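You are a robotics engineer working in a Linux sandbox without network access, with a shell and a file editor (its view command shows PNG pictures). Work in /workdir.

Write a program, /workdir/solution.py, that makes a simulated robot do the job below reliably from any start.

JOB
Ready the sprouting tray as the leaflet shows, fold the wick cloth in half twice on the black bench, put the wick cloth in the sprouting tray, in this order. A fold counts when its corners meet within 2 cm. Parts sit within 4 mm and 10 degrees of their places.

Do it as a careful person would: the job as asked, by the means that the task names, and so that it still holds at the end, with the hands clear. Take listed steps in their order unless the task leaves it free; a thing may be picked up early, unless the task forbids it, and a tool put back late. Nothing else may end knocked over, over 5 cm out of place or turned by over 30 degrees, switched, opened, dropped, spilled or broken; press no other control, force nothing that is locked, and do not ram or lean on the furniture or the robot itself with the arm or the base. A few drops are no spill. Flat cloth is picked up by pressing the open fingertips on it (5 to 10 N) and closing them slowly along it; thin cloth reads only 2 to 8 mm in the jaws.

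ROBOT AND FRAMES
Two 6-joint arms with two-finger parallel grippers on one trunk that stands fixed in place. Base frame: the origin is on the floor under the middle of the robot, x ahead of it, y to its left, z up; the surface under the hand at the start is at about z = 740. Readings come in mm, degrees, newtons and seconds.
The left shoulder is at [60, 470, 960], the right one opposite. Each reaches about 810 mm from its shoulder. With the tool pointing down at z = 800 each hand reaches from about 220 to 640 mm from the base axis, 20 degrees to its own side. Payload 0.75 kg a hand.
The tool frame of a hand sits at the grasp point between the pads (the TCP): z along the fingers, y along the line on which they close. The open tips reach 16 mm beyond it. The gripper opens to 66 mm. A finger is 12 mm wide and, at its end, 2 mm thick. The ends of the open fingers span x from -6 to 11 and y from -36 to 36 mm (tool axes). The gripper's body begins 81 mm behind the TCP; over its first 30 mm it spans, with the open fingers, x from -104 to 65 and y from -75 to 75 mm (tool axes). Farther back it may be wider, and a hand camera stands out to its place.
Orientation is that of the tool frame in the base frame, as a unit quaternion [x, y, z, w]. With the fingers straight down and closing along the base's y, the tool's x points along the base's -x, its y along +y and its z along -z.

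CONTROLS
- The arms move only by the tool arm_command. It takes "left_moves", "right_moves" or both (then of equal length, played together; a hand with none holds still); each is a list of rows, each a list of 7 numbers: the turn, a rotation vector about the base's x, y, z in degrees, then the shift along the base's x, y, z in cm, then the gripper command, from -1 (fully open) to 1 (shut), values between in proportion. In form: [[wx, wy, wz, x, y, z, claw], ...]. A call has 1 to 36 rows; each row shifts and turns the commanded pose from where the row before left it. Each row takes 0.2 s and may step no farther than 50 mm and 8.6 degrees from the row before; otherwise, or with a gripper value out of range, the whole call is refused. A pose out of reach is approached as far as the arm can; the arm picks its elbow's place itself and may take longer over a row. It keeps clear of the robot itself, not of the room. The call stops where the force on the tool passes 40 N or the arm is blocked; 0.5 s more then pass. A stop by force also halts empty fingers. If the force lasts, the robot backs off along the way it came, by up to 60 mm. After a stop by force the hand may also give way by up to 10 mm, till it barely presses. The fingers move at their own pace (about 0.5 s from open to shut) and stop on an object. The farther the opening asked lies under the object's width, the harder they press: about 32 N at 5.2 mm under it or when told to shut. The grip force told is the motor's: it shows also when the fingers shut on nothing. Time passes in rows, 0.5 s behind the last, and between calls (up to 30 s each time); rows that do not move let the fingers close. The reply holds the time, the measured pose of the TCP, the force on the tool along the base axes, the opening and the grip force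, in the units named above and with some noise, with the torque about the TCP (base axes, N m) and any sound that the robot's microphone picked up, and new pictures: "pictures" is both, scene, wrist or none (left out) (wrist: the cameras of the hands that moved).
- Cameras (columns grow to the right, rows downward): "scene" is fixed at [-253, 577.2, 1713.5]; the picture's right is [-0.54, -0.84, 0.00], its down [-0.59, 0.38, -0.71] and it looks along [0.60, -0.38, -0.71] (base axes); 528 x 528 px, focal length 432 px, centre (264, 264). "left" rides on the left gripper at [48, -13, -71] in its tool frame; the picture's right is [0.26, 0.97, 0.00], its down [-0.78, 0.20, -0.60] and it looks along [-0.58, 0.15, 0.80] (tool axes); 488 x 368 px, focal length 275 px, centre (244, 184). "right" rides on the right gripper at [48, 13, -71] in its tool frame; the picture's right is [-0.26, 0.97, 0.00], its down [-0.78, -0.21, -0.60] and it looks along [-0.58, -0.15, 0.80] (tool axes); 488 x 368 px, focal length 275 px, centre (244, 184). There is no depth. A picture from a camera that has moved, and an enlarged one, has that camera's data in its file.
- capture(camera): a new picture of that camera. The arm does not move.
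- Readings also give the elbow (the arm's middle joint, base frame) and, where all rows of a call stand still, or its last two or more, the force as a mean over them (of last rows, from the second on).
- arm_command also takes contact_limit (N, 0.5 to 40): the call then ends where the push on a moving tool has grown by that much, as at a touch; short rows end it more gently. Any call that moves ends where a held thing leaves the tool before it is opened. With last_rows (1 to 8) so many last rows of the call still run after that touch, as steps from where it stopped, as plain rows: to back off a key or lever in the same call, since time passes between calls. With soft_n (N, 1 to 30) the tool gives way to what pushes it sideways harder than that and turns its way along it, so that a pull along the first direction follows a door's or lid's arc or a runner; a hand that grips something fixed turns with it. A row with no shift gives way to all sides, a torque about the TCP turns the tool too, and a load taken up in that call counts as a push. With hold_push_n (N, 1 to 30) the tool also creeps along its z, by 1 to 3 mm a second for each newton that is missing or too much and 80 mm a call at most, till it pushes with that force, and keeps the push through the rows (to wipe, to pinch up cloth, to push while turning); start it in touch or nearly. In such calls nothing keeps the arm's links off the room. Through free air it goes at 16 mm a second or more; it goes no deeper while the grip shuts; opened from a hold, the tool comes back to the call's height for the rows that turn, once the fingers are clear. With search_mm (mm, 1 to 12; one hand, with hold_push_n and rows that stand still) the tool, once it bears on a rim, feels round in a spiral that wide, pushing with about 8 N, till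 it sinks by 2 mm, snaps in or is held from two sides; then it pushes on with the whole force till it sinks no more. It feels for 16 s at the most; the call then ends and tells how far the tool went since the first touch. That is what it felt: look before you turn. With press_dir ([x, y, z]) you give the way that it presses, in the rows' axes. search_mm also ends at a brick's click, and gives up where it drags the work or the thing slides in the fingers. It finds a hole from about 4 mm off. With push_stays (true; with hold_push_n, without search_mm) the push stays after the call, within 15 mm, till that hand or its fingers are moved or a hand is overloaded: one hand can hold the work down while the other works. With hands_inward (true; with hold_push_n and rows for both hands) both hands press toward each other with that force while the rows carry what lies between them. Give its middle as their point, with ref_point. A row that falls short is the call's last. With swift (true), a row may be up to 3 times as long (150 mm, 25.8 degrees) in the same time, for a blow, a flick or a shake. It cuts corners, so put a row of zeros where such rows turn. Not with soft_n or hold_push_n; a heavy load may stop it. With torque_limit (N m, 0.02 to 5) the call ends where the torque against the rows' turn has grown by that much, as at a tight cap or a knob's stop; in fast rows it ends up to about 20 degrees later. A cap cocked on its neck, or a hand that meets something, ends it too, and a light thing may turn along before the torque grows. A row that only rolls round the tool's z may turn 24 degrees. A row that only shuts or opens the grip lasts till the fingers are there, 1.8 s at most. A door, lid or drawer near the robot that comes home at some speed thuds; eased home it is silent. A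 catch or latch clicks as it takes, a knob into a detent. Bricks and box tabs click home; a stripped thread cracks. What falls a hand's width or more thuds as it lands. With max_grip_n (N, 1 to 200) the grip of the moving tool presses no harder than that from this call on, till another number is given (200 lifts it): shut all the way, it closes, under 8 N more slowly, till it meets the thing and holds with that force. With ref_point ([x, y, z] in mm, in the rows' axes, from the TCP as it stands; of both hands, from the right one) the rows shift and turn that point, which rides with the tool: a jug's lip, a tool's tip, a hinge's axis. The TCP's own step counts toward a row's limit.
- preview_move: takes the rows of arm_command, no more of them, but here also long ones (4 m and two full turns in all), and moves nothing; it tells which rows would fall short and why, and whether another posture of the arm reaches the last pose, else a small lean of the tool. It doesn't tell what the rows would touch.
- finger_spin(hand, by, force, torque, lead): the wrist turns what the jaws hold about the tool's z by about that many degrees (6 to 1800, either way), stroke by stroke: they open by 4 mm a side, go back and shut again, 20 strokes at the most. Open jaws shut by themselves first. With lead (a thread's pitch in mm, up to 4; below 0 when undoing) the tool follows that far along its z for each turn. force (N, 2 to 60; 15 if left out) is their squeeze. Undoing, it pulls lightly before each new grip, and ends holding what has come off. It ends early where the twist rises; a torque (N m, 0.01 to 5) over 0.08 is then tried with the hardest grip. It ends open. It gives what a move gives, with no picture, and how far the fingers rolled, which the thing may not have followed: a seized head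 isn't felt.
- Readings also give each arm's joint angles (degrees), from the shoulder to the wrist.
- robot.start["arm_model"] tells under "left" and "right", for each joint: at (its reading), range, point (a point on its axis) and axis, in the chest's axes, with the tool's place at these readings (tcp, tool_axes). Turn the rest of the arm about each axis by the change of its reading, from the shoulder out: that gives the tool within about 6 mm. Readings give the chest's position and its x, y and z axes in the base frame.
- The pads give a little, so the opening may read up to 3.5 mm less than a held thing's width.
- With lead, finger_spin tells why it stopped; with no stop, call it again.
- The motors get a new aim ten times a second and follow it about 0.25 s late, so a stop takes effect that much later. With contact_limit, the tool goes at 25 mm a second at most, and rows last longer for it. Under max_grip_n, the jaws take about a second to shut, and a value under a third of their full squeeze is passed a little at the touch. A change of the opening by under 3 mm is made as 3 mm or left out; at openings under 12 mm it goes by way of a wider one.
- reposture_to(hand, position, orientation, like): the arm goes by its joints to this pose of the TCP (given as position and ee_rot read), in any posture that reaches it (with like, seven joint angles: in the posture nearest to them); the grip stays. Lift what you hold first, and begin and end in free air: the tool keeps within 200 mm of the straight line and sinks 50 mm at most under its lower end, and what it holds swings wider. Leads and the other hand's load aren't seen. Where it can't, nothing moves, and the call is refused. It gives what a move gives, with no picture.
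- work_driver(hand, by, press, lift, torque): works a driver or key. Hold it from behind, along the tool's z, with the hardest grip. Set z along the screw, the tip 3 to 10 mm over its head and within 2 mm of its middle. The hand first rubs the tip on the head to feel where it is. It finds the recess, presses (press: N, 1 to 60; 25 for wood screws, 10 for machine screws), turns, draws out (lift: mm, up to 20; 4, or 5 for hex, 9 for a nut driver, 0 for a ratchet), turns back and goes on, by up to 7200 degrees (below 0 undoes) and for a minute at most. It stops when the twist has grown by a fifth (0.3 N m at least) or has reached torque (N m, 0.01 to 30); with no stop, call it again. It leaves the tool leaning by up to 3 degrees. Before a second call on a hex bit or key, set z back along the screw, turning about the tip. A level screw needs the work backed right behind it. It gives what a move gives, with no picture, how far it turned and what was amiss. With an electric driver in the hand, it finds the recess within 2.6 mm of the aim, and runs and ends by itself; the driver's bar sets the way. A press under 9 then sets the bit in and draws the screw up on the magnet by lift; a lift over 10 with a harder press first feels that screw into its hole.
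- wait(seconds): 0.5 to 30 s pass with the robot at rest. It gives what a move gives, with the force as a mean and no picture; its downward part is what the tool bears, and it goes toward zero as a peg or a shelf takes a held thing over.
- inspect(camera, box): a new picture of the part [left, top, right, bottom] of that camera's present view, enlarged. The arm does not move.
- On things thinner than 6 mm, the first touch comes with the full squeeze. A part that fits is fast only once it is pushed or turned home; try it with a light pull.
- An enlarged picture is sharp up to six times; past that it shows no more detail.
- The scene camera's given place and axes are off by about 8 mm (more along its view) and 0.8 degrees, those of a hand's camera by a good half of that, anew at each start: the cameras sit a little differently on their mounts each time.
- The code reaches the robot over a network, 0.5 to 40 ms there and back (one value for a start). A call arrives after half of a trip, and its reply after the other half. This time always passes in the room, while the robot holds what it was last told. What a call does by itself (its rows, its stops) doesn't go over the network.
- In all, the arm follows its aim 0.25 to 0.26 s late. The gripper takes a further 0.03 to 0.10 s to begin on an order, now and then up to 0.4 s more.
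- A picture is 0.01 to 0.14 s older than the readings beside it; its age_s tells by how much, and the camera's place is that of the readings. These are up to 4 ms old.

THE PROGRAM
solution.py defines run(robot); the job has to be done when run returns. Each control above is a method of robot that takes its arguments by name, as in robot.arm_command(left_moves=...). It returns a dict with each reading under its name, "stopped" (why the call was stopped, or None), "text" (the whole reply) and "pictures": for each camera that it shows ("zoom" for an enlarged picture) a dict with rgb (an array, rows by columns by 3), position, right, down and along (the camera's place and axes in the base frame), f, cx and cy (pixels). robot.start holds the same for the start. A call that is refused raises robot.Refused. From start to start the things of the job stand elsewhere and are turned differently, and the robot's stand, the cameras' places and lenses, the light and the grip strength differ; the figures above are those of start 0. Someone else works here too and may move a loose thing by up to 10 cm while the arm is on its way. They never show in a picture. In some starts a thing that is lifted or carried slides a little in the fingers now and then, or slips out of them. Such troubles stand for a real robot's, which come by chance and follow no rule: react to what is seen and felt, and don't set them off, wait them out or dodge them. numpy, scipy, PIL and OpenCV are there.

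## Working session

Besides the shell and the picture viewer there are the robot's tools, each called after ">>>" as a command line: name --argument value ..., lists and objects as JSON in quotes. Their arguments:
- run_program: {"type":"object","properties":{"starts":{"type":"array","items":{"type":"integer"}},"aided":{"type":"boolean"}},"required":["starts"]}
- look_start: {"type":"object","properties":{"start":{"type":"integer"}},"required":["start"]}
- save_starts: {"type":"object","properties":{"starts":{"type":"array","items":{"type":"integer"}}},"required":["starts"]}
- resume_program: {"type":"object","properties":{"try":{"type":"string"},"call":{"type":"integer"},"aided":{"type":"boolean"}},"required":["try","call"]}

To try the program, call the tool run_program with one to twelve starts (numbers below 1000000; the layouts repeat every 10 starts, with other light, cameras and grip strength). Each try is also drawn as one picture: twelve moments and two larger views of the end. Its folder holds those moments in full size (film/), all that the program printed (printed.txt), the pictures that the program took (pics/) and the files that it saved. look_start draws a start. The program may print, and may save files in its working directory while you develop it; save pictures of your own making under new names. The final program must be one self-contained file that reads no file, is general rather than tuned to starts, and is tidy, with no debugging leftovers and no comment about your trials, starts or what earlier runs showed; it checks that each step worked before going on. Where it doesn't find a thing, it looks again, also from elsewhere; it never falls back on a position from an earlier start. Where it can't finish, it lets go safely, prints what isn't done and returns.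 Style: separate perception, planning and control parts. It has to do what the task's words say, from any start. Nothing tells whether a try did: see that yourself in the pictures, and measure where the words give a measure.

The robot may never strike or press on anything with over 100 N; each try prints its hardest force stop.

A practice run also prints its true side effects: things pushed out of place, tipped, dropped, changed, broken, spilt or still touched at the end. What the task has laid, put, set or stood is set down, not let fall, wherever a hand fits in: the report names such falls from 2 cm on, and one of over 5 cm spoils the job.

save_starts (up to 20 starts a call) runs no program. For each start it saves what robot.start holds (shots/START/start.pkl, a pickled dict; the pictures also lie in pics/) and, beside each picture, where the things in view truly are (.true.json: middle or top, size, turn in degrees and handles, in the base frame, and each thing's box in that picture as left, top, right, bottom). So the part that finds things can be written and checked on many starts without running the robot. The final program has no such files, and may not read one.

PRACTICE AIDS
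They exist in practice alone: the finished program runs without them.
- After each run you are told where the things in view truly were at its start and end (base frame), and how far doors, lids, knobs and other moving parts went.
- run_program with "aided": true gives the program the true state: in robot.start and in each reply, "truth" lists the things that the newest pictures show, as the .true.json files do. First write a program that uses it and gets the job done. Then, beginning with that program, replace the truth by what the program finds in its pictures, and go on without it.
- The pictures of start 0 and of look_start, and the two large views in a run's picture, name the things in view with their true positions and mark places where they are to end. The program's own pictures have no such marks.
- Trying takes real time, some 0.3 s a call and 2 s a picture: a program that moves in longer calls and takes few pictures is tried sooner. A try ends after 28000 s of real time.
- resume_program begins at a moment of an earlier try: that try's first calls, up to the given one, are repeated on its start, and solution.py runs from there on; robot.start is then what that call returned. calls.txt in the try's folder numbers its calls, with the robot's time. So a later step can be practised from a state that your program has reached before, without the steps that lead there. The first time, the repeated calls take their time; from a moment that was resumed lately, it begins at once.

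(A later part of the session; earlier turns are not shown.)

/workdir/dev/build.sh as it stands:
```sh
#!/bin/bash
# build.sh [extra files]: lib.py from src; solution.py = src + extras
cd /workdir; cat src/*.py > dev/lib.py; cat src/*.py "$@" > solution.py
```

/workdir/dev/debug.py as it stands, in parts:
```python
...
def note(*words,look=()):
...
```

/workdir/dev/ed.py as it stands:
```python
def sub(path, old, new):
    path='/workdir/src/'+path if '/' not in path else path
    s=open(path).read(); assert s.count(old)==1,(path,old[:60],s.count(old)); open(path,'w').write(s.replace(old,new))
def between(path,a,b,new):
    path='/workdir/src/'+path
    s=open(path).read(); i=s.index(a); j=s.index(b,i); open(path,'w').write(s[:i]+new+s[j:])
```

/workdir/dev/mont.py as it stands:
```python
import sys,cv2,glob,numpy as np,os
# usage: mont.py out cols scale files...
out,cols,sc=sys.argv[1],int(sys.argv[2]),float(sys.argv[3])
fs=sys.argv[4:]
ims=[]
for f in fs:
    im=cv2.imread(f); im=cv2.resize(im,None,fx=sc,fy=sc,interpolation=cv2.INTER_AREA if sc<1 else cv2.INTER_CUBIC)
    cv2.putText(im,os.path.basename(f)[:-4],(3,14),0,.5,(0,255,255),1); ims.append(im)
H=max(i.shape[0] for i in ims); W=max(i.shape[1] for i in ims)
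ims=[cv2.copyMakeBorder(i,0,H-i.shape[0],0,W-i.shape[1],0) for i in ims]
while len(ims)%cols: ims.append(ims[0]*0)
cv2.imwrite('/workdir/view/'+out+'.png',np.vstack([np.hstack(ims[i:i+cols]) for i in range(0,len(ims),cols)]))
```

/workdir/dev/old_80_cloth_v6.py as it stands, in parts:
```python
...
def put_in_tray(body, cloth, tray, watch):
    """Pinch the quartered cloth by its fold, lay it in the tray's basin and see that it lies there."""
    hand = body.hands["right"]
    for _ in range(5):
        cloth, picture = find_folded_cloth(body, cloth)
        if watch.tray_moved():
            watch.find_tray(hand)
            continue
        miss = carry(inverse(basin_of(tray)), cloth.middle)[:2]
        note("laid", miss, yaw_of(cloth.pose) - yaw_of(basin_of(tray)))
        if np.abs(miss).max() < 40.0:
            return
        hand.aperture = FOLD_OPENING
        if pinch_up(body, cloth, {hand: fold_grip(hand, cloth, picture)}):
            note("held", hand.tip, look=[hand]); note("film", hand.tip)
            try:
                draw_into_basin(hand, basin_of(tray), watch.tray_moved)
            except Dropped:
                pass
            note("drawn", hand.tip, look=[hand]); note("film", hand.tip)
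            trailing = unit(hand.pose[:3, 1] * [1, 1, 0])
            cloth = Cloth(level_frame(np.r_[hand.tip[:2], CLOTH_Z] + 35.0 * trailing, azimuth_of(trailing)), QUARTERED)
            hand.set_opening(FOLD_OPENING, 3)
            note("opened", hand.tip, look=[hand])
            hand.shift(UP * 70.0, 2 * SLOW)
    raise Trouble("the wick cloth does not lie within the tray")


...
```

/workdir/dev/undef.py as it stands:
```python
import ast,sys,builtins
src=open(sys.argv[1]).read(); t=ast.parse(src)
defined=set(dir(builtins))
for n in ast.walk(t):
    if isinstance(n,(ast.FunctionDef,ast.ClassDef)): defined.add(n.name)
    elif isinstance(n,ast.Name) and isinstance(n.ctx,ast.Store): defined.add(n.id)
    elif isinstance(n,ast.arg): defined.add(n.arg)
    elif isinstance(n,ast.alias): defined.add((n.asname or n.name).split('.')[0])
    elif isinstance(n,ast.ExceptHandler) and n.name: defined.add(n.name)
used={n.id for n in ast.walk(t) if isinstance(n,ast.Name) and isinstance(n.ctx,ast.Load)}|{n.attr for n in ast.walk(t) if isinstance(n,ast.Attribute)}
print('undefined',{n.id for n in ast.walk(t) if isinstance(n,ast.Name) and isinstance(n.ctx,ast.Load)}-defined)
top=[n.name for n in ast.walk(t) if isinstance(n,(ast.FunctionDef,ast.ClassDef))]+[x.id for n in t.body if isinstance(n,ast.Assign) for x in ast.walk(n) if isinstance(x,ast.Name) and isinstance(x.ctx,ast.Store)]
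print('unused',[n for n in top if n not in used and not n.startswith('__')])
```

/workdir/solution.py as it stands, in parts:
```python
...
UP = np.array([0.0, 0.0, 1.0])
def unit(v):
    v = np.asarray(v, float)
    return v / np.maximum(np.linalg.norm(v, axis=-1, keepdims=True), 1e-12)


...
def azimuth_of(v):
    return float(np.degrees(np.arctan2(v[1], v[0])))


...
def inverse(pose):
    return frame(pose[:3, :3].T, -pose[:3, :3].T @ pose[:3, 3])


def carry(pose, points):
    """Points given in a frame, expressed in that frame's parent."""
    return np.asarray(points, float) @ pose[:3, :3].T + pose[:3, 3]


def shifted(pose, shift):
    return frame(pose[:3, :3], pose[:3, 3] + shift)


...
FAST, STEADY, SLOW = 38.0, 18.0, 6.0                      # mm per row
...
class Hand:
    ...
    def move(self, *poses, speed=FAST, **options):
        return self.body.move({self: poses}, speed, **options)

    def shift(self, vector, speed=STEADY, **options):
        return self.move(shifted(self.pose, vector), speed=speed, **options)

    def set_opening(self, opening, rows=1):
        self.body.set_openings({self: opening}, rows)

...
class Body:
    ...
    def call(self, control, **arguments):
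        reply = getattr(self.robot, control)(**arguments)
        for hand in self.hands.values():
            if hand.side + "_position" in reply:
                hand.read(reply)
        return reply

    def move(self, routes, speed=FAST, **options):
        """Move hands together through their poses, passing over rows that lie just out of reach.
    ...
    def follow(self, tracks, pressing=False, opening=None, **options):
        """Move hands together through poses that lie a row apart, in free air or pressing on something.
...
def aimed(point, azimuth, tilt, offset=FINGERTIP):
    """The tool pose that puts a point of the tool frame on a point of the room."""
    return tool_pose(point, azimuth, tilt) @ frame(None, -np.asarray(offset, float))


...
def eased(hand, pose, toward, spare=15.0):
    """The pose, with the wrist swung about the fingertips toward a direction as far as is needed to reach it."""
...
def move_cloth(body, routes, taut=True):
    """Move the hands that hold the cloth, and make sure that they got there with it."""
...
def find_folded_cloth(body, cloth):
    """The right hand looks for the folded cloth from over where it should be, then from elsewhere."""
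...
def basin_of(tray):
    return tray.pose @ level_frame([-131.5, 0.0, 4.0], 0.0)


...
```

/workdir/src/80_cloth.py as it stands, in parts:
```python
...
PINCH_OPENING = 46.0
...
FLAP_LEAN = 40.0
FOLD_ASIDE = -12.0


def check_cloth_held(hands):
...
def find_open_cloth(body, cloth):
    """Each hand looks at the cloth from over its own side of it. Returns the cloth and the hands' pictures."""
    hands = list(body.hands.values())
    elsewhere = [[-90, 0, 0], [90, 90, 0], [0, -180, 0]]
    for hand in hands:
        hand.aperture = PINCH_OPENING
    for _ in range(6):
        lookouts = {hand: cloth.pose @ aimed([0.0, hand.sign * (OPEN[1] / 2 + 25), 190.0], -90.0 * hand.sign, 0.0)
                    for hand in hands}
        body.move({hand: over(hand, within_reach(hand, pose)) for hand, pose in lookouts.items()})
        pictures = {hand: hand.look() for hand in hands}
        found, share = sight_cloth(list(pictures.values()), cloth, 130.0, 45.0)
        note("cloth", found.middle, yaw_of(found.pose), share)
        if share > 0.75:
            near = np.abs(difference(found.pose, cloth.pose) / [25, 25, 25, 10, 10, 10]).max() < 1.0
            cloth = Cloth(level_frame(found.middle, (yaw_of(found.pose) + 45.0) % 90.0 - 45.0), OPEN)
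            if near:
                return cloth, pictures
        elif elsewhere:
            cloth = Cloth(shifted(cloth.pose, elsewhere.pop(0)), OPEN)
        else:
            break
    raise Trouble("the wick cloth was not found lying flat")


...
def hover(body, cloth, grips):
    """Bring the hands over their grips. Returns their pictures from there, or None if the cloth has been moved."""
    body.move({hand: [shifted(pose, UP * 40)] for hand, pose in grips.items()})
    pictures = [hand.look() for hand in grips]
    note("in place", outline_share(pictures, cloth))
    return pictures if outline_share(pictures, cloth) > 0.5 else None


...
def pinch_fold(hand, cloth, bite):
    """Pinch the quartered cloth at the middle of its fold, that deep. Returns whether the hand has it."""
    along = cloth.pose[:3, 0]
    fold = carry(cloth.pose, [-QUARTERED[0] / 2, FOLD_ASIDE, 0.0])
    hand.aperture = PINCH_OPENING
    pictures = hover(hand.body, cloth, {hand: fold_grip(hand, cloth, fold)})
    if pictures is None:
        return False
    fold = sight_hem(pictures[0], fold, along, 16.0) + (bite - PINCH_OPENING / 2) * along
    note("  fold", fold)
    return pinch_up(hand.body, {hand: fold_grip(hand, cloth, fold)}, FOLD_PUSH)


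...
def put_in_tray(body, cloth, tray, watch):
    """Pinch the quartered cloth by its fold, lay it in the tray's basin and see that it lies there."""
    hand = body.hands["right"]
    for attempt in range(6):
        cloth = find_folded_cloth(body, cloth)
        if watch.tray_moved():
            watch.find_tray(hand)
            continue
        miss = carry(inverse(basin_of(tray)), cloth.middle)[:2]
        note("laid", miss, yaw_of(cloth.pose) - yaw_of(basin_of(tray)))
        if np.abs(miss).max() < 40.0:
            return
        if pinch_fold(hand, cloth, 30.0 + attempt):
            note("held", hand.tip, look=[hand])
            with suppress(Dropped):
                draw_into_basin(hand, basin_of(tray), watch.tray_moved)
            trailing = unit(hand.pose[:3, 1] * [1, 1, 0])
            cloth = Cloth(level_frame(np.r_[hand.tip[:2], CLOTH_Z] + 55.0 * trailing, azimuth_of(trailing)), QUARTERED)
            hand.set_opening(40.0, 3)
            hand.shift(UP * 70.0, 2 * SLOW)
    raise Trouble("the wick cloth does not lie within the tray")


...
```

```bash
cd /workdir/dev && python3 - <<'E'
from ed import sub
sub('80_cloth.py','FOLD_ASIDE = -12.0\n','FOLD_ASIDE = -12.0\nFOLD_OPENING, FOLD_BITE = 46.0, 30.0\n')
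sub('80_cloth.py','''    hand.aperture = PINCH_OPENING
    pictures = hover(hand.body''','''    hand.aperture = FOLD_OPENING
    pictures = hover(hand.body''')
sub('80_cloth.py','(bite - PINCH_OPENING / 2) * along','(bite - FOLD_OPENING / 2) * along')
sub('80_cloth.py','pinch_fold(hand, cloth, 30.0 + attempt)','pinch_fold(hand, cloth, FOLD_BITE + attempt)')
E
cat > cfg.py <<'E'
import os
def queued():
    n=int(max(os.listdir('/workdir/runs'))[:3]); return QUEUE[max(0,min(len(QUEUE)-1,n-Q0))]
RESUME=('107_start18','second'); PLAN=['put']; FILM=False
Q0=119; QUEUE=[(-32.,46.,30.),(-12.,60.,44.),(-12.,46.,38.)]
FOLD_ASIDE,FOLD_OPENING,FOLD_BITE=queued()
print(queued())
E
cd .. && dev/build.sh dev/debug.py dev/cfg.py && python3 dev/undef.py solution.py
```

```text
undefined set()
unused ['run', 'truth', 'run']
```

>>> resume_program --try "107_start18" --call 228 --aided true

```text
start 18: the program ran to its end; ended at 360 s after 22 calls; force stops 0; side effects: none; picture: runs/119_start18/film.png
truly, at the start (base frame, mm): sprouting tray middle [460.0, -405.0, 753.0], turned -78.0 degrees; drip feeder middle [722.0, 267.0, 789.0], turned -78.0 degrees; dial thermometer middle [534.0, 227.0, 769.0], turned -78.0 degrees; name stake middle [628.0, 247.0, 774.0], turned -78.0 degrees; moisture meter middle [581.0, 237.0, 769.0], turned -78.0 degrees; drip feeder middle [675.0, 257.0, 789.0], turned -78.0 degrees; wick cloth middle [486.0, -56.0, 740.0], its own corners [[325.0, 97.0, 741.0], [333.0, -206.0, 741.0], [637.0, -203.0, 741.0], [629.0, 99.0, 741.0]], 100% lying open; black bench top [615.0, -95.0, 740.0], turned -90.0 degrees; sprouting tray top [439.0, -410.0, 744.0], turned -78.0 degrees; leaflet middle [765.0, -194.0, 873.0],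 turned -92.0 degrees
truly, at the end (base frame, mm): sprouting tray middle [461.0, -405.0, 753.0], turned -77.0 degrees; drip feeder middle [548.0, -291.0, 789.0], turned -77.0 degrees; dial thermometer middle [558.0, -336.0, 769.0], turned -77.0 degrees; name stake middle [568.0, -380.0, 774.0], turned -76.0 degrees; moisture meter middle [578.0, -425.0, 769.0], turned -77.0 degrees; drip feeder middle [589.0, -470.0, 789.0], turned -78.0 degrees; wick cloth middle [451.0, -402.0, 748.0], its own corners [[380.0, -324.0, 745.0], [415.0, -308.0, 753.0], [416.0, -307.0, 753.0], [412.0, -316.0, 750.0]], 28% lying open; black bench top [615.0, -95.0, 740.0], turned -90.0 degrees; sprouting tray top [440.0, -410.0, 744.0], turned -77.0 degrees; socket block middle [519.0, 310.0, 753.0], turned -89.0 degrees; leaflet middle [765.0, -194.0, 873.0], turned -92.0 degrees
(-32.0, 46.0, 30.0)
```

>>> resume_program --try "107_start18" --call 228 --aided true

```text
start 18: the program ran to its end; ended at 366 s after 22 calls; force stops 0; side effects: none; picture: runs/120_start18/film.png
truly, at the start (base frame, mm): sprouting tray middle [460.0, -405.0, 753.0], turned -78.0 degrees; drip feeder middle [722.0, 267.0, 789.0], turned -78.0 degrees; dial thermometer middle [534.0, 227.0, 769.0], turned -78.0 degrees; name stake middle [628.0, 247.0, 774.0], turned -78.0 degrees; moisture meter middle [581.0, 237.0, 769.0], turned -78.0 degrees; drip feeder middle [675.0, 257.0, 789.0], turned -78.0 degrees; wick cloth middle [486.0, -56.0, 740.0], its own corners [[325.0, 97.0, 741.0], [333.0, -206.0, 741.0], [637.0, -203.0, 741.0], [629.0, 99.0, 741.0]], 100% lying open; black bench top [615.0, -95.0, 740.0], turned -90.0 degrees; sprouting tray top [439.0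, -410.0, 744.0], turned -78.0 degrees; leaflet middle [765.0, -194.0, 873.0], turned -92.0 degrees
truly, at the end (base frame, mm): sprouting tray middle [461.0, -405.0, 753.0], turned -77.0 degrees; drip feeder middle [548.0, -291.0, 789.0], turned -77.0 degrees; dial thermometer middle [558.0, -336.0, 769.0], turned -77.0 degrees; name stake middle [568.0, -380.0, 774.0], turned -76.0 degrees; moisture meter middle [578.0, -425.0, 769.0], turned -77.0 degrees; drip feeder middle [589.0, -470.0, 789.0], turned -78.0 degrees; wick cloth middle [429.0, -420.0, 747.0], its own corners [[342.0, -374.0, 746.0], [350.0, -347.0, 745.0], [352.0, -346.0, 745.0], [357.0, -367.0, 747.0]], 28% lying open; black bench top [615.0, -95.0, 740.0], turned -90.0 degrees; sprouting tray top [440.0, -410.0, 744.0], turned -77.0 degrees; socket block middle [519.0, 310.0, 753.0], turned -89.0 degrees
(-12.0, 60.0, 44.0)
```

>>> resume_program --try "107_start18" --call 228 --aided true

```text
start 18: the program ran to its end; ended at 363 s after 24 calls; force stops 0; side effects: none; picture: runs/121_start18/film.png
truly, at the start (base frame, mm): sprouting tray middle [460.0, -405.0, 753.0], turned -78.0 degrees; drip feeder middle [722.0, 267.0, 789.0], turned -78.0 degrees; dial thermometer middle [534.0, 227.0, 769.0], turned -78.0 degrees; name stake middle [628.0, 247.0, 774.0], turned -78.0 degrees; moisture meter middle [581.0, 237.0, 769.0], turned -78.0 degrees; drip feeder middle [675.0, 257.0, 789.0], turned -78.0 degrees; wick cloth middle [486.0, -56.0, 740.0], its own corners [[325.0, 97.0, 741.0], [333.0, -206.0, 741.0], [637.0, -203.0, 741.0], [629.0, 99.0, 741.0]], 100% lying open; black bench top [615.0, -95.0, 740.0], turned -90.0 degrees; sprouting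 tray top [439.0, -410.0, 744.0], turned -78.0 degrees; leaflet middle [765.0, -194.0, 873.0], turned -92.0 degrees
truly, at the end (base frame, mm): sprouting tray middle [461.0, -405.0, 753.0], turned -77.0 degrees; drip feeder middle [548.0, -291.0, 789.0], turned -77.0 degrees; dial thermometer middle [558.0, -336.0, 769.0], turned -77.0 degrees; name stake middle [568.0, -380.0, 774.0], turned -76.0 degrees; moisture meter middle [578.0, -425.0, 769.0], turned -77.0 degrees; drip feeder middle [589.0, -470.0, 789.0], turned -78.0 degrees; wick cloth middle [436.0, -409.0, 747.0], its own corners [[348.0, -363.0, 745.0], [373.0, -318.0, 745.0], [376.0, -317.0, 745.0], [368.0, -355.0, 747.0]], 30% lying open; black bench top [615.0, -95.0, 740.0], turned -90.0 degrees; sprouting tray top [440.0, -410.0, 744.0], turned -77.0 degrees; socket block middle [519.0, 310.0, 753.0], turned -89.0 degrees
(-12.0, 46.0, 38.0)
```

```bash
cd /workdir && python3 dev/shift.py 119; for d in runs/119* runs/12*; do cat $d/printed.txt; grep -E 'pinched|laid' $d/notes.txt; done
```

```text
119_start18
   folded  yaw   23 along [-2.  1.  5. -4.] across [ 3.  1. -1. -3.] z [4. 1. 1. 3.] spread 9
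   held    yaw   21 along [-1.  1.  4. -4.] across [ 3.  1. -1. -3.] z [3. 1. 1. 2.] spread 9
   gate    yaw   57 along [-10.   4.   7.  -1.] across [13. -3. -3. -7.] z [1. 1. 1. 4.] spread 24
   folded  yaw   70 along [-18.   9.  10.   0.] across [21. -7. -7. -7.] z [ 5. 13. 13. 10.] spread 40
120_start18
   folded  yaw   23 along [-2.  1.  5. -4.] across [ 3.  1. -1. -3.] z [4. 1. 1. 3.] spread 9
   held    yaw   21 along [-5.  2.  7. -4.] across [ 4.  0. -0. -4.] z [3. 1. 1. 3.] spread 12
   gate    yaw   97 along [-8.  6. 10. -8.] across [ 6. -0. -1. -5.] z [3. 1. 1. 3.] spread 19
   folded  yaw   96 along [-14.  11.  12.  -9.] across [10. -1. -3. -6.] z [6. 5. 5. 7.] spread 30
121_start18
   folded  yaw   23 along [-2.  1.  5. -4.] across [ 3.  1. -1. -3.] z [4. 1. 1. 3.] spread 9
   held    yaw   19 along [-3.  0.  5. -3.] across [ 3.  0. -0. -3.] z [3. 1. 1. 3.] spread 9
   gate    yaw   81 along [-17.  13.  17. -13.] across [11. -4. -5. -2.] z [2. 1. 1. 2.] spread 38
   folded  yaw   93 along [-24.  20.  21. -17.] across [ 20.  -8. -11.  -1.] z [5. 5. 5. 7.] spread 54
   folded  yaw  102 along [-20.  18.  19. -17.] across [ 23. -11. -14.   2.] z [5. 5. 5. 7.] spread 54
(-32.0, 46.0, 30.0)
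[231 330s] laid [120.6 339.3] 9.22
[238 341s] pinched (array([ 0.8, -0.6, -1.7]), 12.1)
[250 360s] laid [8.4 5.9] 69.88
(-12.0, 60.0, 44.0)
[231 330s] laid [120.6 339.3] 9.22
[238 347s] pinched (array([-1.8, -0.6, -1.5]), 6.4)
[250 366s] laid [ -8.5 -14.9] 79.12
(-12.0, 46.0, 38.0)
[231 330s] laid [120.6 339.3] 9.22
[238 342s] pinched (array([-0.9,  1.7, -1.6]), 11.5)
[252 363s] laid [11.3 17.9] 72.56
```

```bash
cd /workdir && diff <(sed -n '/^def fold_grip/,/^class Watch/p' runs/114_start18/solution.py) <(sed -n '/^def fold_grip/,/^class Watch/p' runs/115_start18/solution.py); tail -5 runs/114_start18/solution.py; grep -v TRUE runs/114_start18/notes.txt; cat src/60_plan.py; ls runs/114_start18/pics
```

```text
    def see(n): note(n, hand.tip, hand.opening, LOG[-1][2].get('right_gripper_force'), look=[hand])
    hand.body.follow({hand: [hand.pose] * 2})
    hand.shift(UP*8, SLOW); h=58
    move_cloth(hand.body, {hand: [drawing(*(0.55 * start[:2] + 0.45 * gate), 24),drawing(*gate, h)]}, taut=False); see('gate')
    move_cloth(hand.body, {hand: [drawing(gate[0], y, height) for y, height in ((130,h+2),(80, h), (20, 32), (-25, 12),(-60,7))]}, taut=False)
[228 0s] == put
[230 330s] folded [480.6 -52.6 741.5] 20.26 0.96
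[231 330s] new green 0.00
[231 330s] laid [117.9 339.9] 7.55
[233 332s] in place 0.79
[233 332s]   fold [428.3 -84.7 741.5]
[236 337s] down [-0.2 -0.1  1.6]
[238 345s] pinched (array([-1. , -2.9, -1.4]), 8.2)
[239 345s] held [427.3 -87.5 742.1]
[239 345s] {'along': 1, 'bite': 9, 'open': 30, 'push': 10, 'count': 4}
[242 354s] moved [ 3.   4.9  8.   1.4  2.3 -0.1]
[243 354s] gate [ 412.4 -242.2  808.9] 1.70 25.10
[244 358s] moved [-4.1  1.3  0.1  0.5  0.7  0.2]
[248 371s] folded [ 455.  -433.2  741.5] -175.35 0.00
[250 373s] folded [ 453.6 -394.6  741.5] 172.20 1.00
[251 373s] new green 0.00
[251 373s] laid [16.3 12.2] 159.49
[251 373s] == done put 
# ============================================================================
# Planning: poses for looking, gripping and travelling
# ============================================================================

TRAVEL_Z = 930.0        # the fingertips clear everything but the leaflet at this height


class OutOfReach(Trouble):
    """A thing stands where the hand cannot get at it."""


def bearing(hand, point):
    return azimuth_of(np.asarray(point) - hand.model.shoulder)


def aimed(point, azimuth, tilt, offset=FINGERTIP):
    """The tool pose that puts a point of the tool frame on a point of the room."""
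    return tool_pose(point, azimuth, tilt) @ frame(None, -np.asarray(offset, float))


def easy_tilt(hand, places, least, most, offset=FINGERTIP):
    """The least tilt with which the hand reaches each (point, azimuth) with a well bent elbow."""
    for tilt in np.arange(least, most + 0.1):
        spare = min(hand.model.spare_reach(aimed(point, azimuth, tilt, offset)) for point, azimuth in places)
        if spare > 60.0:
            break
    if spare < 5.0:
        raise OutOfReach(f"the {hand.side} hand cannot reach {np.round(places[0][0])}")
    return tilt


def view_pose(hand, point, azimuth, tilt, offset):
    """A pose from which the camera sees the point at the given place of the tool frame."""
    for _ in range(12):
        pose = aimed(point, azimuth, tilt, offset)
        if hand.model.spare_reach(pose) > 10.0:
            break
        tilt, offset = min(tilt + 3.0, 40.0), np.add(offset, [-4.0, 0.0, 4.0])
    return pose


def within_reach(hand, pose):
    """The pose, drawn toward the shoulder as far as is needed."""
    missing = 8.0 - hand.model.spare_reach(pose)
    return shifted(pose, -heading(bearing(hand, pose[:3, 3])) * 1.1 * max(missing, 0.0))


def leaned(pose, vector):
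    return turned(pose, vector, carry(pose, FINGERTIP))


def eased(hand, pose, toward, spare=15.0):
    """The pose, with the wrist swung about the fingertips toward a direction as far as is needed to reach it."""
    for angle in range(60):
        trial = leaned(pose, np.cross(UP, unit(toward)) * angle)
        if hand.model.spare_reach(trial) > spare:
            break
    return trial


def raised(hand, pose, z):
    """The pose with the fingertips at least that high."""
    return within_reach(hand, shifted(pose, UP * max(0.0, z - carry(pose, FINGERTIP)[2])))


def backed(pose, distance):
    return pose @ frame(None, [0.0, 0.0, -distance])


def twist(pose, about):
    """The azimuth of the pose once it is set upright, within half a turn of a given one."""
    x, _, z = pose[:3, :3].T
    return about + wrap(azimuth_of(z * x[2] / (z[2] - 1.0) - x) - about)


def over(hand, pose, z=TRAVEL_Z):
    """A route to the pose that crosses the bench at that height, and turns the wrist the way that it can go."""
    start, end = raised(hand, hand.pose, z), raised(hand, pose, z)
    middle = nudged(start, difference(end, start) / 2)
    first, last = twist(start, hand.model.winding(hand.joints)), twist(end, bearing(hand, end[:3, 3]))
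    if abs(last - first) > 120.0:
        middle = within_reach(hand, tool_pose(middle[:3, 3], (first + last) / 2, 0.0))
    return [start, middle, end, pose]


def rest_pose(hand):
    return tool_pose(hand.model.shoulder + [330.0, -70.0 * hand.sign, 40.0], -10.0 * hand.sign, 0.0)


267_zoom.json
267_zoom.png
269_right.json
269_right.png
270_scene.json
270_scene.png
272_right.json
272_right.png
278_right.json
278_right.png
283_right.json
283_right.png
288_right.json
288_right.png
291_right.json
291_right.png
292_scene.json
292_scene.png
```

```bash
cd /workdir && tail -48 runs/114_start18/solution.py; python3 dev/mont.py a 3 1.0 runs/114_start18/pics/{272,278,283,288,291}_right.png runs/121_start18/pics/*_right.png | head; python3 dev/mont.py a 3 1.0 runs/114_start18/pics/{272,278,283,288,291}_right.png
```

```text
            note('==',name)
            steps[name]() if name in steps else globals()[name](job)
            note('film'); pickle.dump((first,len(LOG)-1+STATE.get('base',0),_flat(job,{})),open('ck_%s.pkl'%name,'wb'))
            note('== done',name,{h.side:h.model.errors for h in job.body.hands.values()} if name=='survey' else '')
        if not PLAN: job.clear_hands()
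    except Exception: print(traceback.format_exc()[-900:])
    finally: pickle.dump(LOG,open('log.pkl','wb'))

import os
def queued():
    n=int(max(os.listdir('/workdir/runs'))[:3]); return QUEUE[max(0,min(len(QUEUE)-1,n-Q0))]
import os
def queued():
    n=int(max(os.listdir('/workdir/runs'))[:3]); return QUEUE[max(0,min(len(QUEUE)-1,n-Q0))]
RESUME=None; PLAN=[]; FILM=True
RESUME=('107_start18','second'); PLAN=['put']; FILM=False
Q0=113; QUEUE=[dict(bite=31),dict(along=1,bite=9,open=30,push=10),dict(bite=25,push=8)]
V=dict(dict(along=0,bite=23,open=46,push=15,count=4),**queued())
PINCH_OPENING=V['open']; FOLD_PUSH=V['push']
def _pinch(self,hands,push):
    for hand in hands: hand.load=-push
    self.follow({hand: [hand.pose] * 2 for hand in hands}, pressing=True)
    rows={hand:[self.row(np.array([0,0,0.6*(-1)**i,0,0,0]),w) for i,w in enumerate(np.linspace(hand.opening,14.0,V['count']+1)[1:])]+[self.row(np.zeros(6),SHUT)] for hand in hands}
    self.send(rows)
    for hand in hands: hand.load,hand.aperture=0.0,SHUT
Body.pinch=_pinch
def fold_grip(hand, cloth, fold):
    azimuth = yaw_of(cloth.pose) - 90.0*(1-V['along'])
    toward = heading(azimuth + 180.0 * (abs(wrap(azimuth - bearing(hand, fold))) < 90.0))
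    return eased(hand, aimed(fold + 2.0 * UP, azimuth, 0.0), toward, 20.0)
def pinch_fold(hand, cloth, bite):
    along = cloth.pose[:3, 0]
    fold = carry(cloth.pose, [-QUARTERED[0] / 2, -12.0, 0.0])
    hand.aperture = PINCH_OPENING
    pictures = hover(hand.body, cloth, {hand: fold_grip(hand, cloth, fold)})
    fold = sight_hem(pictures[0], fold, along, 16.0) + (V['bite'] - PINCH_OPENING / 2*(1-V['along'])) * along
    note("  fold", fold)
    return pinch_up(hand.body, {hand: fold_grip(hand, cloth, fold)}, FOLD_PUSH)
def draw_into_basin(hand, basin, tray_moved):
    note(V)
    start, gate = carry(inverse(basin), hand.tip), np.array([6.0, 165.0])
    def drawing(x, y, height):
        return eased(hand, basin @ aimed([x, y, height], 90.0*V['along'], 0.0), [-1, -0.5, 0])
    def see(n): note(n, hand.tip, hand.opening, LOG[-1][2].get('right_gripper_force'), look=[hand])
    hand.body.follow({hand: [hand.pose] * 2})
    hand.shift(UP*8, SLOW); h=58
    move_cloth(hand.body, {hand: [drawing(*(0.55 * start[:2] + 0.45 * gate), 24),drawing(*gate, h)]}, taut=False); see('gate')
    move_cloth(hand.body, {hand: [drawing(gate[0], y, height) for y, height in ((130,h+2),(80, h), (20, 32), (-25, 12),(-60,7))]}, taut=False)
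```

View /workdir/view/a.png

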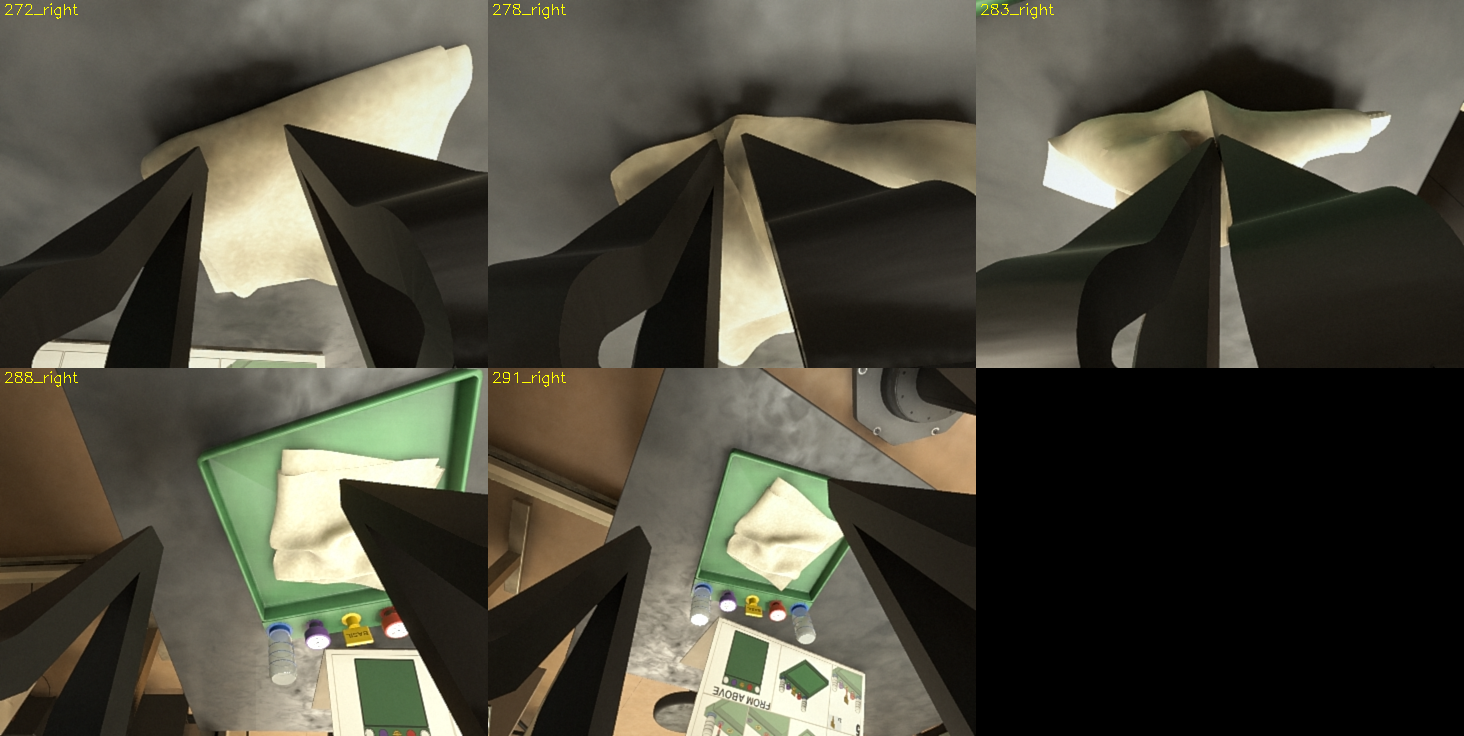

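```bash
cd /workdir/dev && cat > cfg.py <<'E'
import os
def queued():
    n=int(max(os.listdir('/workdir/runs'))[:3]); return QUEUE[max(0,min(len(QUEUE)-1,n-Q0))]
RESUME=('107_start18','second'); PLAN=['put']; FILM=True
Q0=122; QUEUE=[(-8.,46.,30.),(-8.,46.,24.)]
FOLD_ASIDE,FOLD_OPENING,FOLD_BITE=queued()
print(queued())
def draw_into_basin(hand, basin, tray_moved):
    def drawing(x, y, height):
        return eased(hand, basin @ aimed([x, y, height], 0.0, 0.0), [-1, -0.5, 0])
    def see(n):
        note('film',tuple(hand.tip-UP*40)); note('gate', hand.tip, hand.opening, n)
    hand.body.follow({hand: [hand.pose] * 2})
    hand.shift(UP*8, SLOW)
    hand.body.call('wait',seconds=2.0)
    see('8')
    start=hand.pose; along=unit(start[:3,1]*[1,1,0])
    move_cloth(hand.body, {hand: [shifted(start,along*a+UP*h) for a,h in ((10,32),(35,77))]}, taut=False); see('half')
    move_cloth(hand.body, {hand: [shifted(start,along*a+UP*h) for a,h in ((65,117),(80,150))]}, taut=False); see('up')
    move_cloth(hand.body, {hand: [drawing(4,125,160)]}, taut=False); see('over')
    move_cloth(hand.body, {hand: [drawing(4,y,h) for y,h in ((70,135),(20,95))]}, taut=False); see('lay')
    move_cloth(hand.body, {hand: [drawing(4,y,h) for y,h in ((-25,50),(-50,20),(-62,7))]}, taut=False); see('laid')
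E
cd .. && dev/build.sh dev/debug.py dev/cfg.py && python3 dev/undef.py solution.py
```

```text
undefined set()
unused ['run', 'truth', 'run']
```

>>> resume_program --try "107_start18" --call 228 --aided true

```text
start 18: the program ran to its end; ended at 394 s after 54 calls; force stops 0; side effects: none; picture: runs/122_start18/film.png
truly, at the start (base frame, mm): sprouting tray middle [460.0, -405.0, 753.0], turned -78.0 degrees; drip feeder middle [722.0, 267.0, 789.0], turned -78.0 degrees; dial thermometer middle [534.0, 227.0, 769.0], turned -78.0 degrees; name stake middle [628.0, 247.0, 774.0], turned -78.0 degrees; moisture meter middle [581.0, 237.0, 769.0], turned -78.0 degrees; drip feeder middle [675.0, 257.0, 789.0], turned -78.0 degrees; wick cloth middle [486.0, -56.0, 740.0], its own corners [[325.0, 97.0, 741.0], [333.0, -206.0, 741.0], [637.0, -203.0, 741.0], [629.0, 99.0, 741.0]], 100% lying open; black bench top [615.0, -95.0, 740.0], turned -90.0 degrees; sprouting tray top [439.0, -410.0, 744.0], turned -78.0 degrees; leaflet middle [765.0, -194.0, 873.0], turned -92.0 degrees
truly, at the end (base frame, mm): sprouting tray middle [461.0, -405.0, 753.0], turned -77.0 degrees; drip feeder middle [548.0, -291.0, 789.0], turned -77.0 degrees; dial thermometer middle [558.0, -336.0, 769.0], turned -77.0 degrees; name stake middle [568.0, -380.0, 774.0], turned -76.0 degrees; moisture meter middle [578.0, -425.0, 769.0], turned -77.0 degrees; drip feeder middle [589.0, -470.0, 789.0], turned -78.0 degrees; wick cloth middle [438.0, -383.0, 755.0], its own corners [[375.0, -338.0, 760.0], [374.0, -332.0, 745.0], [440.0, -255.0, 767.0], [444.0, -281.0, 787.0]], 32% lying open; black bench top [615.0, -95.0, 740.0], turned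 -90.0 degrees; sprouting tray top [440.0, -410.0, 744.0], turned -77.0 degrees; socket block middle [519.0, 310.0, 753.0], turned -89.0 degrees; leaflet middle [765.0, -194.0, 873.0], turned -92.0 degrees
(-8.0, 46.0, 30.0)
Traceback (most recent call last):
  File "solution.py", line 2277, in run
    steps[name]() if name in steps else globals()[name](job)
    ~~~~~~~~~~~^^
  File "solution.py", line 2172, in put_away
    put_in_tray(self.body, self.cloth, self.tray, self.watch)
    ~~~~~~~~~~~^^^^^^^^^^^^^^^^^^^^^^^^^^^^^^^^^^^^^^^^^^^^^^
  File "solution.py", line 2056, in put_in_tray
    raise Trouble("the wick cloth does not lie within the tray")
<run_path>.Trouble: the wick cloth does not lie within the tray
```

```bash
cd /workdir && python3 dev/shift.py 122; cat runs/122*/printed.txt runs/122*/notes.txt; python3 dev/mont.py a 4 0.85 $(ls runs/122*/pics/*zoom.png | tail -7) $(ls runs/122*/pics/*right.png | tail -1)
```

```text
122_start18
   folded  yaw   23 along [-2.  1.  5. -4.] across [ 3.  1. -1. -3.] z [4. 1. 1. 3.] spread 9
   held    yaw   17 along [-2.  0.  4. -3.] across [ 4. -0. -0. -3.] z [3. 1. 1. 3.] spread 8
   gate    yaw   10 along [-2.  0.  4. -3.] across [ 6. -1. -0. -4.] z [3. 1. 1. 3.] spread 10
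   gate    yaw   22 along [-1.  0.  4. -3.] across [ 6. -1. -1. -4.] z [3. 1. 1. 2.] spread 10
   gate    yaw   46 along [ 12. -18.   7.  -2.] across [ 10.   9.  -7. -12.] z [7. 1. 1. 2.] spread 30
   gate    yaw   67 along [-17. -65.  45.  37.] across [ 23. -10.  -3. -10.] z [32. 12.  1.  2.] spread 111
   gate    yaw   58 along [-34. -52.  48.  38.] across [ 4.  4. -0. -8.] z [20. 23.  1.  5.] spread 100
   gate    yaw   60 along [-50. -43.  57.  35.] across [  7.  15.  -5. -17.] z [23.  5. 18. 47.] spread 107
   folded  yaw   68 along [-46. -41.  55.  32.] across [ 17.  20. -12. -25.] z [20.  5. 27. 47.] spread 105
   folded  yaw  108 along [-25. -19.  35.   9.] across [ 43.  42. -44. -40.] z [20.  5. 27. 47.] spread 105
   folded  yaw   99 along [-31. -25.  41.  14.] across [ 39.  39. -39. -39.] z [20.  5. 26. 46.] spread 105
   folded  yaw  104 along [-27. -21.  37.  11.] across [ 41.  41. -42. -40.] z [20.  5. 27. 47.] spread 105
   folded  yaw  101 along [-30. -24.  40.  14.] across [ 39.  39. -40. -39.] z [20.  5. 27. 47.] spread 105
   folded  yaw  102 along [-29. -23.  39.  12.] across [ 40.  40. -41. -39.] z [20.  5. 27. 47.] spread 105
(-8.0, 46.0, 30.0)
Traceback (most recent call last):
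  File "solution.py", line 2277, in run
    steps[name]() if name in steps else globals()[name](job)
    ~~~~~~~~~~~^^
  File "solution.py", line 2172, in put_away
    put_in_tray(self.body, self.cloth, self.tray, self.watch)
    ~~~~~~~~~~~^^^^^^^^^^^^^^^^^^^^^^^^^^^^^^^^^^^^^^^^^^^^^^
  File "solution.py", line 2056, in put_in_tray
    raise Trouble("the wick cloth does not lie within the tray")
<run_path>.Trouble: the wick cloth does not lie within the tray

[228 0s] == put
[230 330s]    TRUE [[520,44,744],[523,43,741],[527,43,741],[520,38,743]] top 765 open 0.28 spread 9
[230 330s] folded [483.4 -52.6 741.5] 21.93 0.93
[231 330s] new green 0.00
[231 330s] laid [120.6 339.3] 9.22
[233 334s] in place 0.86
[233 334s]   fold [421.1 -86.3 741.5]
[236 338s] down [-0.  -0.5 -0.4]
[238 341s] pinched (array([-0.4,  0.4, -1.6]), 9.4)
[239 341s]    TRUE [[504,39,743],[507,36,741],[511,37,741],[505,32,743]] top 765 open 0.26 spread 8
[239 341s] held [420.7 -85.9 741.8]
[243 346s]    TRUE [[503,42,743],[506,36,741],[510,37,741],[504,32,743]] top 770 open 0.25 spread 10
[243 346s] gate [419.9 -85.8 748.2] 8.30 8
[244 348s] moved [ 0.5  0.9 -2.1  0.3  0.2 -0.1]
[245 348s]    TRUE [[493,38,743],[497,32,741],[501,33,741],[495,28,742]] top 840 open 0.19 spread 10
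[245 348s] gate [452.7 -71.5 823.1] 8.30 half
[246 350s]    text: right hand out of reach, approached as far as the arm can: row 6 (row 6: the arm is stretched; short by 26.0 mm and 2.0 degrees)
[246 350s] moved [ -7.7  -5.2 -17.5  -0.2  -0.3  -0.4]
[247 350s]    TRUE [[486,20,747],[466,-2,741],[495,5,741],[492,-5,742]] top 895 open 0.12 spread 30
[247 350s] gate [486.2 -60.6 880.7] 8.20 up
[248 356s] moved [ 1.5 -0.2  3.8  0.8  2.  -0.3]
[249 356s]    TRUE [[372,-248,772],[383,-305,752],[421,-201,741],[424,-211,742]] top 925 open 0.15 spread 111
[249 356s] gate [ 418.  -286.4  907.1] 4.20 over
[250 358s] moved [-2.3 -0.6 -0.2 -0.1  0.4  0.1]
[251 358s]    TRUE [[384,-276,760],[375,-291,763],[432,-209,741],[433,-221,745]] top 856 open 0.24 spread 100
[251 358s] gate [ 437.7 -389.8  838.5] 4.20 lay
[252 361s] moved [-2.8  1.1 -1.   0.4  0.2  0.5]
[253 361s]    TRUE [[379,-343,763],[376,-333,745],[442,-256,758],[442,-281,787]] top 789 open 0.31 spread 107
[253 361s] gate [ 455.2 -468.4  750.2] 4.20 laid
[257 367s]    TRUE [[375,-338,760],[374,-332,745],[440,-255,767],[444,-281,787]] top 787 open 0.32 spread 105
[257 367s] folded [ 453.8 -409.2  741.5] 87.44 0.61
[259 369s] folded [ 473.3 -335.   741.5] 58.72 0.72
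[260 369s] new green 0.00
[260 369s] laid [48.5 66. ] 46.00
[262 373s]    TRUE [[375,-338,760],[374,-332,745],[439,-255,767],[444,-281,787]] top 787 open 0.32 spread 105
[262 373s] in place 0.43
[264 376s]    TRUE [[375,-338,760],[374,-332,745],[440,-255,766],[444,-281,786]] top 786 open 0.32 spread 105
[264 376s] folded [ 470.5 -346.2  741.5] 55.38 0.66
[265 376s] new green 0.00
[265 376s] laid [43.3 55.7] 42.67
[267 378s]    TRUE [[375,-338,760],[374,-332,745],[440,-255,767],[444,-281,787]] top 787 open 0.32 spread 105
[267 378s] in place 0.29
[269 381s] folded [ 473.3 -340.6  741.5] 56.19 0.69
[270 381s] new green 0.00
[270 381s] laid [47.3 60.5] 43.48
[272 384s] in place 0.29
[274 386s] folded [ 473.3 -346.2  741.5] 60.34 0.69
[275 386s] new green 0.00
[275 386s] laid [46.1 55.1] 47.63
[277 389s] in place 0.14
[279 392s] folded [ 473.3 -343.4  741.5] 60.34 0.74
[280 392s] new green 0.00
[280 392s] laid [46.7 57.9] 47.63
[282 394s] in place 0.29
```

View /workdir/view/a.png

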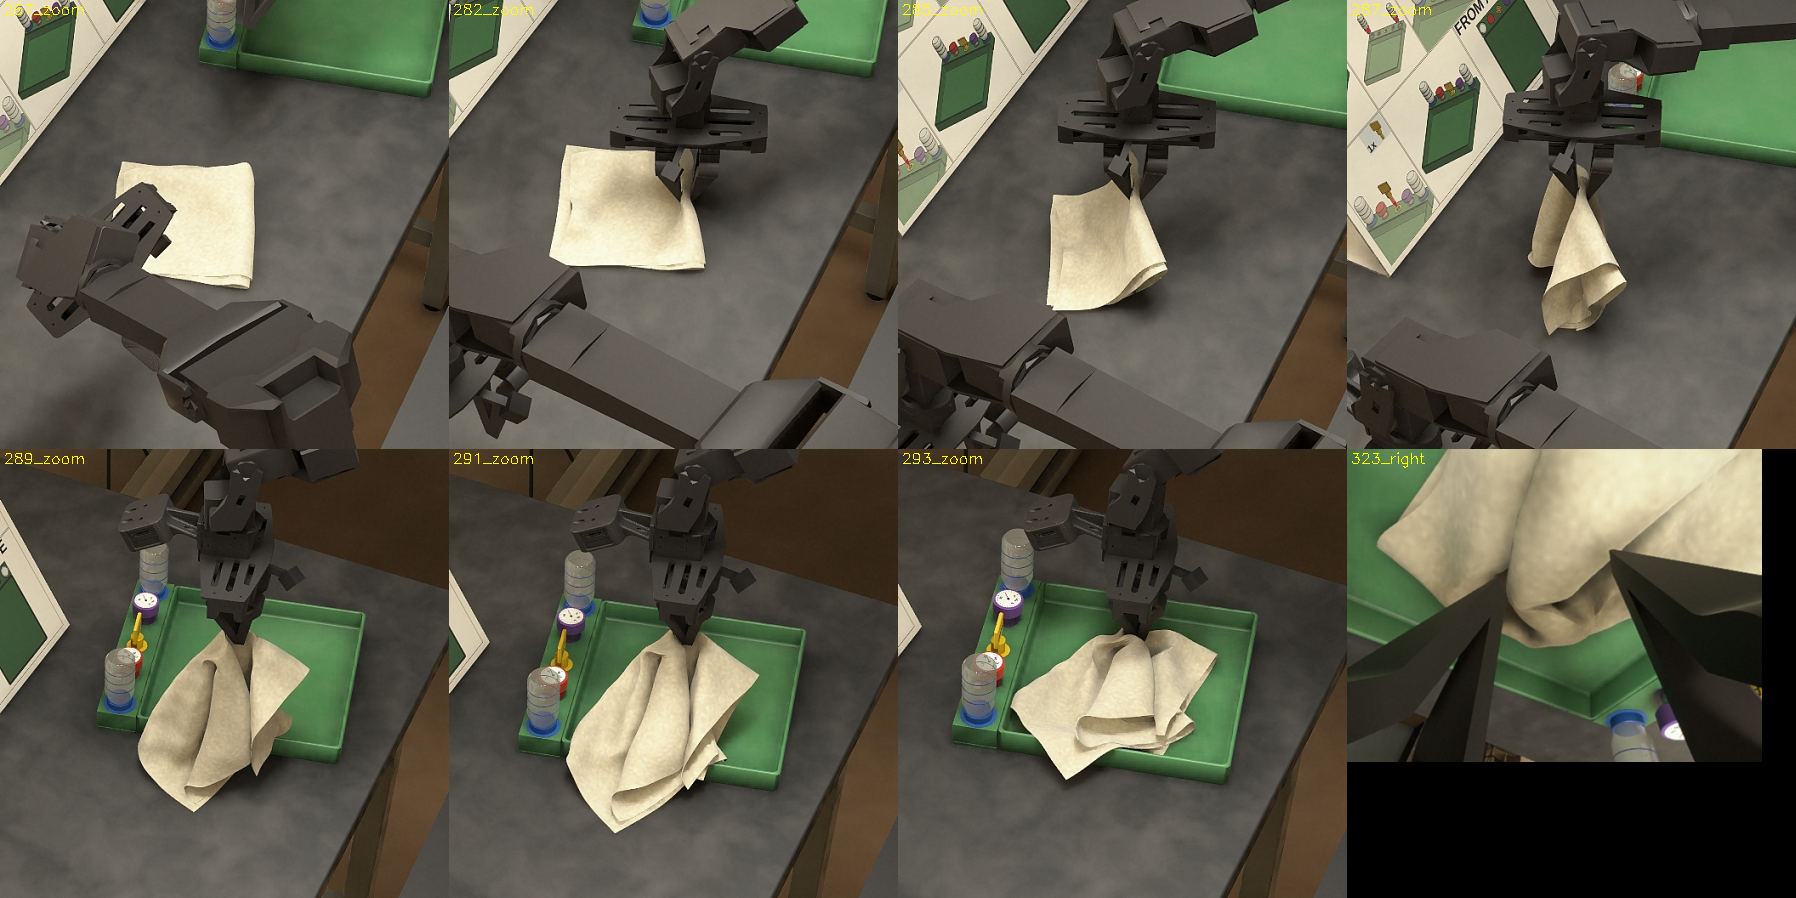

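```bash
cd /workdir/dev && cat > cfg.py <<'E'
import os
def queued():
    n=int(max(os.listdir('/workdir/runs'))[:3]); return QUEUE[max(0,min(len(QUEUE)-1,n-Q0))]
RESUME=('107_start18','second'); PLAN=['put']; FILM=True
Q0=123; QUEUE=[(-8.,46.,30.,0),(-8.,46.,30.,7)]
FOLD_ASIDE,FOLD_OPENING,FOLD_BITE,GRIP=queued()
print(queued())
def draw_into_basin(hand, basin, tray_moved):
    def see(n):
        note('film',tuple(hand.tip-UP*40)); note('gate', hand.tip, hand.opening, n)
    if GRIP: hand.body.follow({hand: [hand.pose] * 2},max_grip_n=GRIP)
    else: hand.body.follow({hand: [hand.pose] * 2})
    hand.shift(UP*8, SLOW)
    note('lifted',hand.opening)
    start=hand.pose; along=unit(start[:3,1]*[1,1,0])
    first=carry(inverse(basin),hand.tip+along*10)
    way=np.array([[*first[:2],34],[*(0.5*first[:2]+0.5*np.array([4,165])),45],[4,165,58],[4,130,60],[4,80,58],[4,20,32],[4,-25,12],[4,-60,7]])
    way=carry(basin,way)
    marks=np.r_[0,np.cumsum(np.linalg.norm(np.diff(way[:,:2],axis=0),axis=1))]
    pts=np.array([np.interp(np.linspace(0,marks[-1],19),marks,c) for c in way.T]).T
    tail=pts[0]+along*95; poses=[]
    for p in pts:
        along=unit((tail-p)*[1,1,0]); tail=p+95*along
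        poses.append(eased(hand,aimed(p,azimuth_of(along)-90,0.0),[-1,-0.5,0]))
    for i in range(0,19,3):
        hand.move(*poses[max(i-2,0):i+1],speed=12.0); note('at',i,hand.opening)
        if i in (3,9,12): see(i)
def put_once(job):
    hand=job.right; cloth=find_folded_cloth(job.body,job.cloth)
    pinch_fold(hand,cloth,FOLD_BITE); note("held", hand.tip, look=[hand])
    draw_into_basin(hand,basin_of(job.tray),None)
    hand.set_opening(40.0, 3); hand.shift(UP * 70.0, 2 * SLOW); note('film',tuple(hand.tip-UP*70)); note('gate',hand.tip)
PLAN=['put_once']
E
cd .. && dev/build.sh dev/debug.py dev/cfg.py && python3 dev/undef.py solution.py
```

```text
undefined set()
unused ['run', 'truth', 'run', 'put_once']
```

>>> resume_program --try "107_start18" --call 228 --aided true

```text
start 18: the program ran to its end; ended at 367 s after 26 calls; force stops 0; side effects: none; picture: runs/123_start18/film.png
truly, at the start (base frame, mm): sprouting tray middle [460.0, -405.0, 753.0], turned -78.0 degrees; drip feeder middle [722.0, 267.0, 789.0], turned -78.0 degrees; dial thermometer middle [534.0, 227.0, 769.0], turned -78.0 degrees; name stake middle [628.0, 247.0, 774.0], turned -78.0 degrees; moisture meter middle [581.0, 237.0, 769.0], turned -78.0 degrees; drip feeder middle [675.0, 257.0, 789.0], turned -78.0 degrees; wick cloth middle [486.0, -56.0, 740.0], its own corners [[325.0, 97.0, 741.0], [333.0, -206.0, 741.0], [637.0, -203.0, 741.0], [629.0, 99.0, 741.0]], 100% lying open; black bench top [615.0, -95.0, 740.0], turned -90.0 degrees; sprouting tray top [439.0, -410.0, 744.0], turned -78.0 degrees; leaflet middle [765.0, -194.0, 873.0], turned -92.0 degrees
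truly, at the end (base frame, mm): sprouting tray middle [461.0, -405.0, 753.0], turned -77.0 degrees; drip feeder middle [548.0, -291.0, 789.0], turned -77.0 degrees; dial thermometer middle [558.0, -336.0, 769.0], turned -77.0 degrees; name stake middle [568.0, -380.0, 774.0], turned -76.0 degrees; moisture meter middle [578.0, -425.0, 769.0], turned -77.0 degrees; drip feeder middle [589.0, -470.0, 789.0], turned -78.0 degrees; wick cloth middle [433.0, -419.0, 748.0], its own corners [[343.0, -367.0, 746.0], [353.0, -354.0, 745.0], [355.0, -353.0, 745.0], [357.0, -362.0, 747.0]], 27% lying open; black bench top [615.0, -95.0, 740.0], turned -90.0 degrees; sprouting tray top [440.0, -410.0, 744.0], turned -77.0 degrees; socket block middle [519.0, 310.0, 753.0], turned -89.0 degrees; leaflet middle [765.0, -194.0, 873.0], turned -92.0 degrees
(-8.0, 46.0, 30.0, 0)
```

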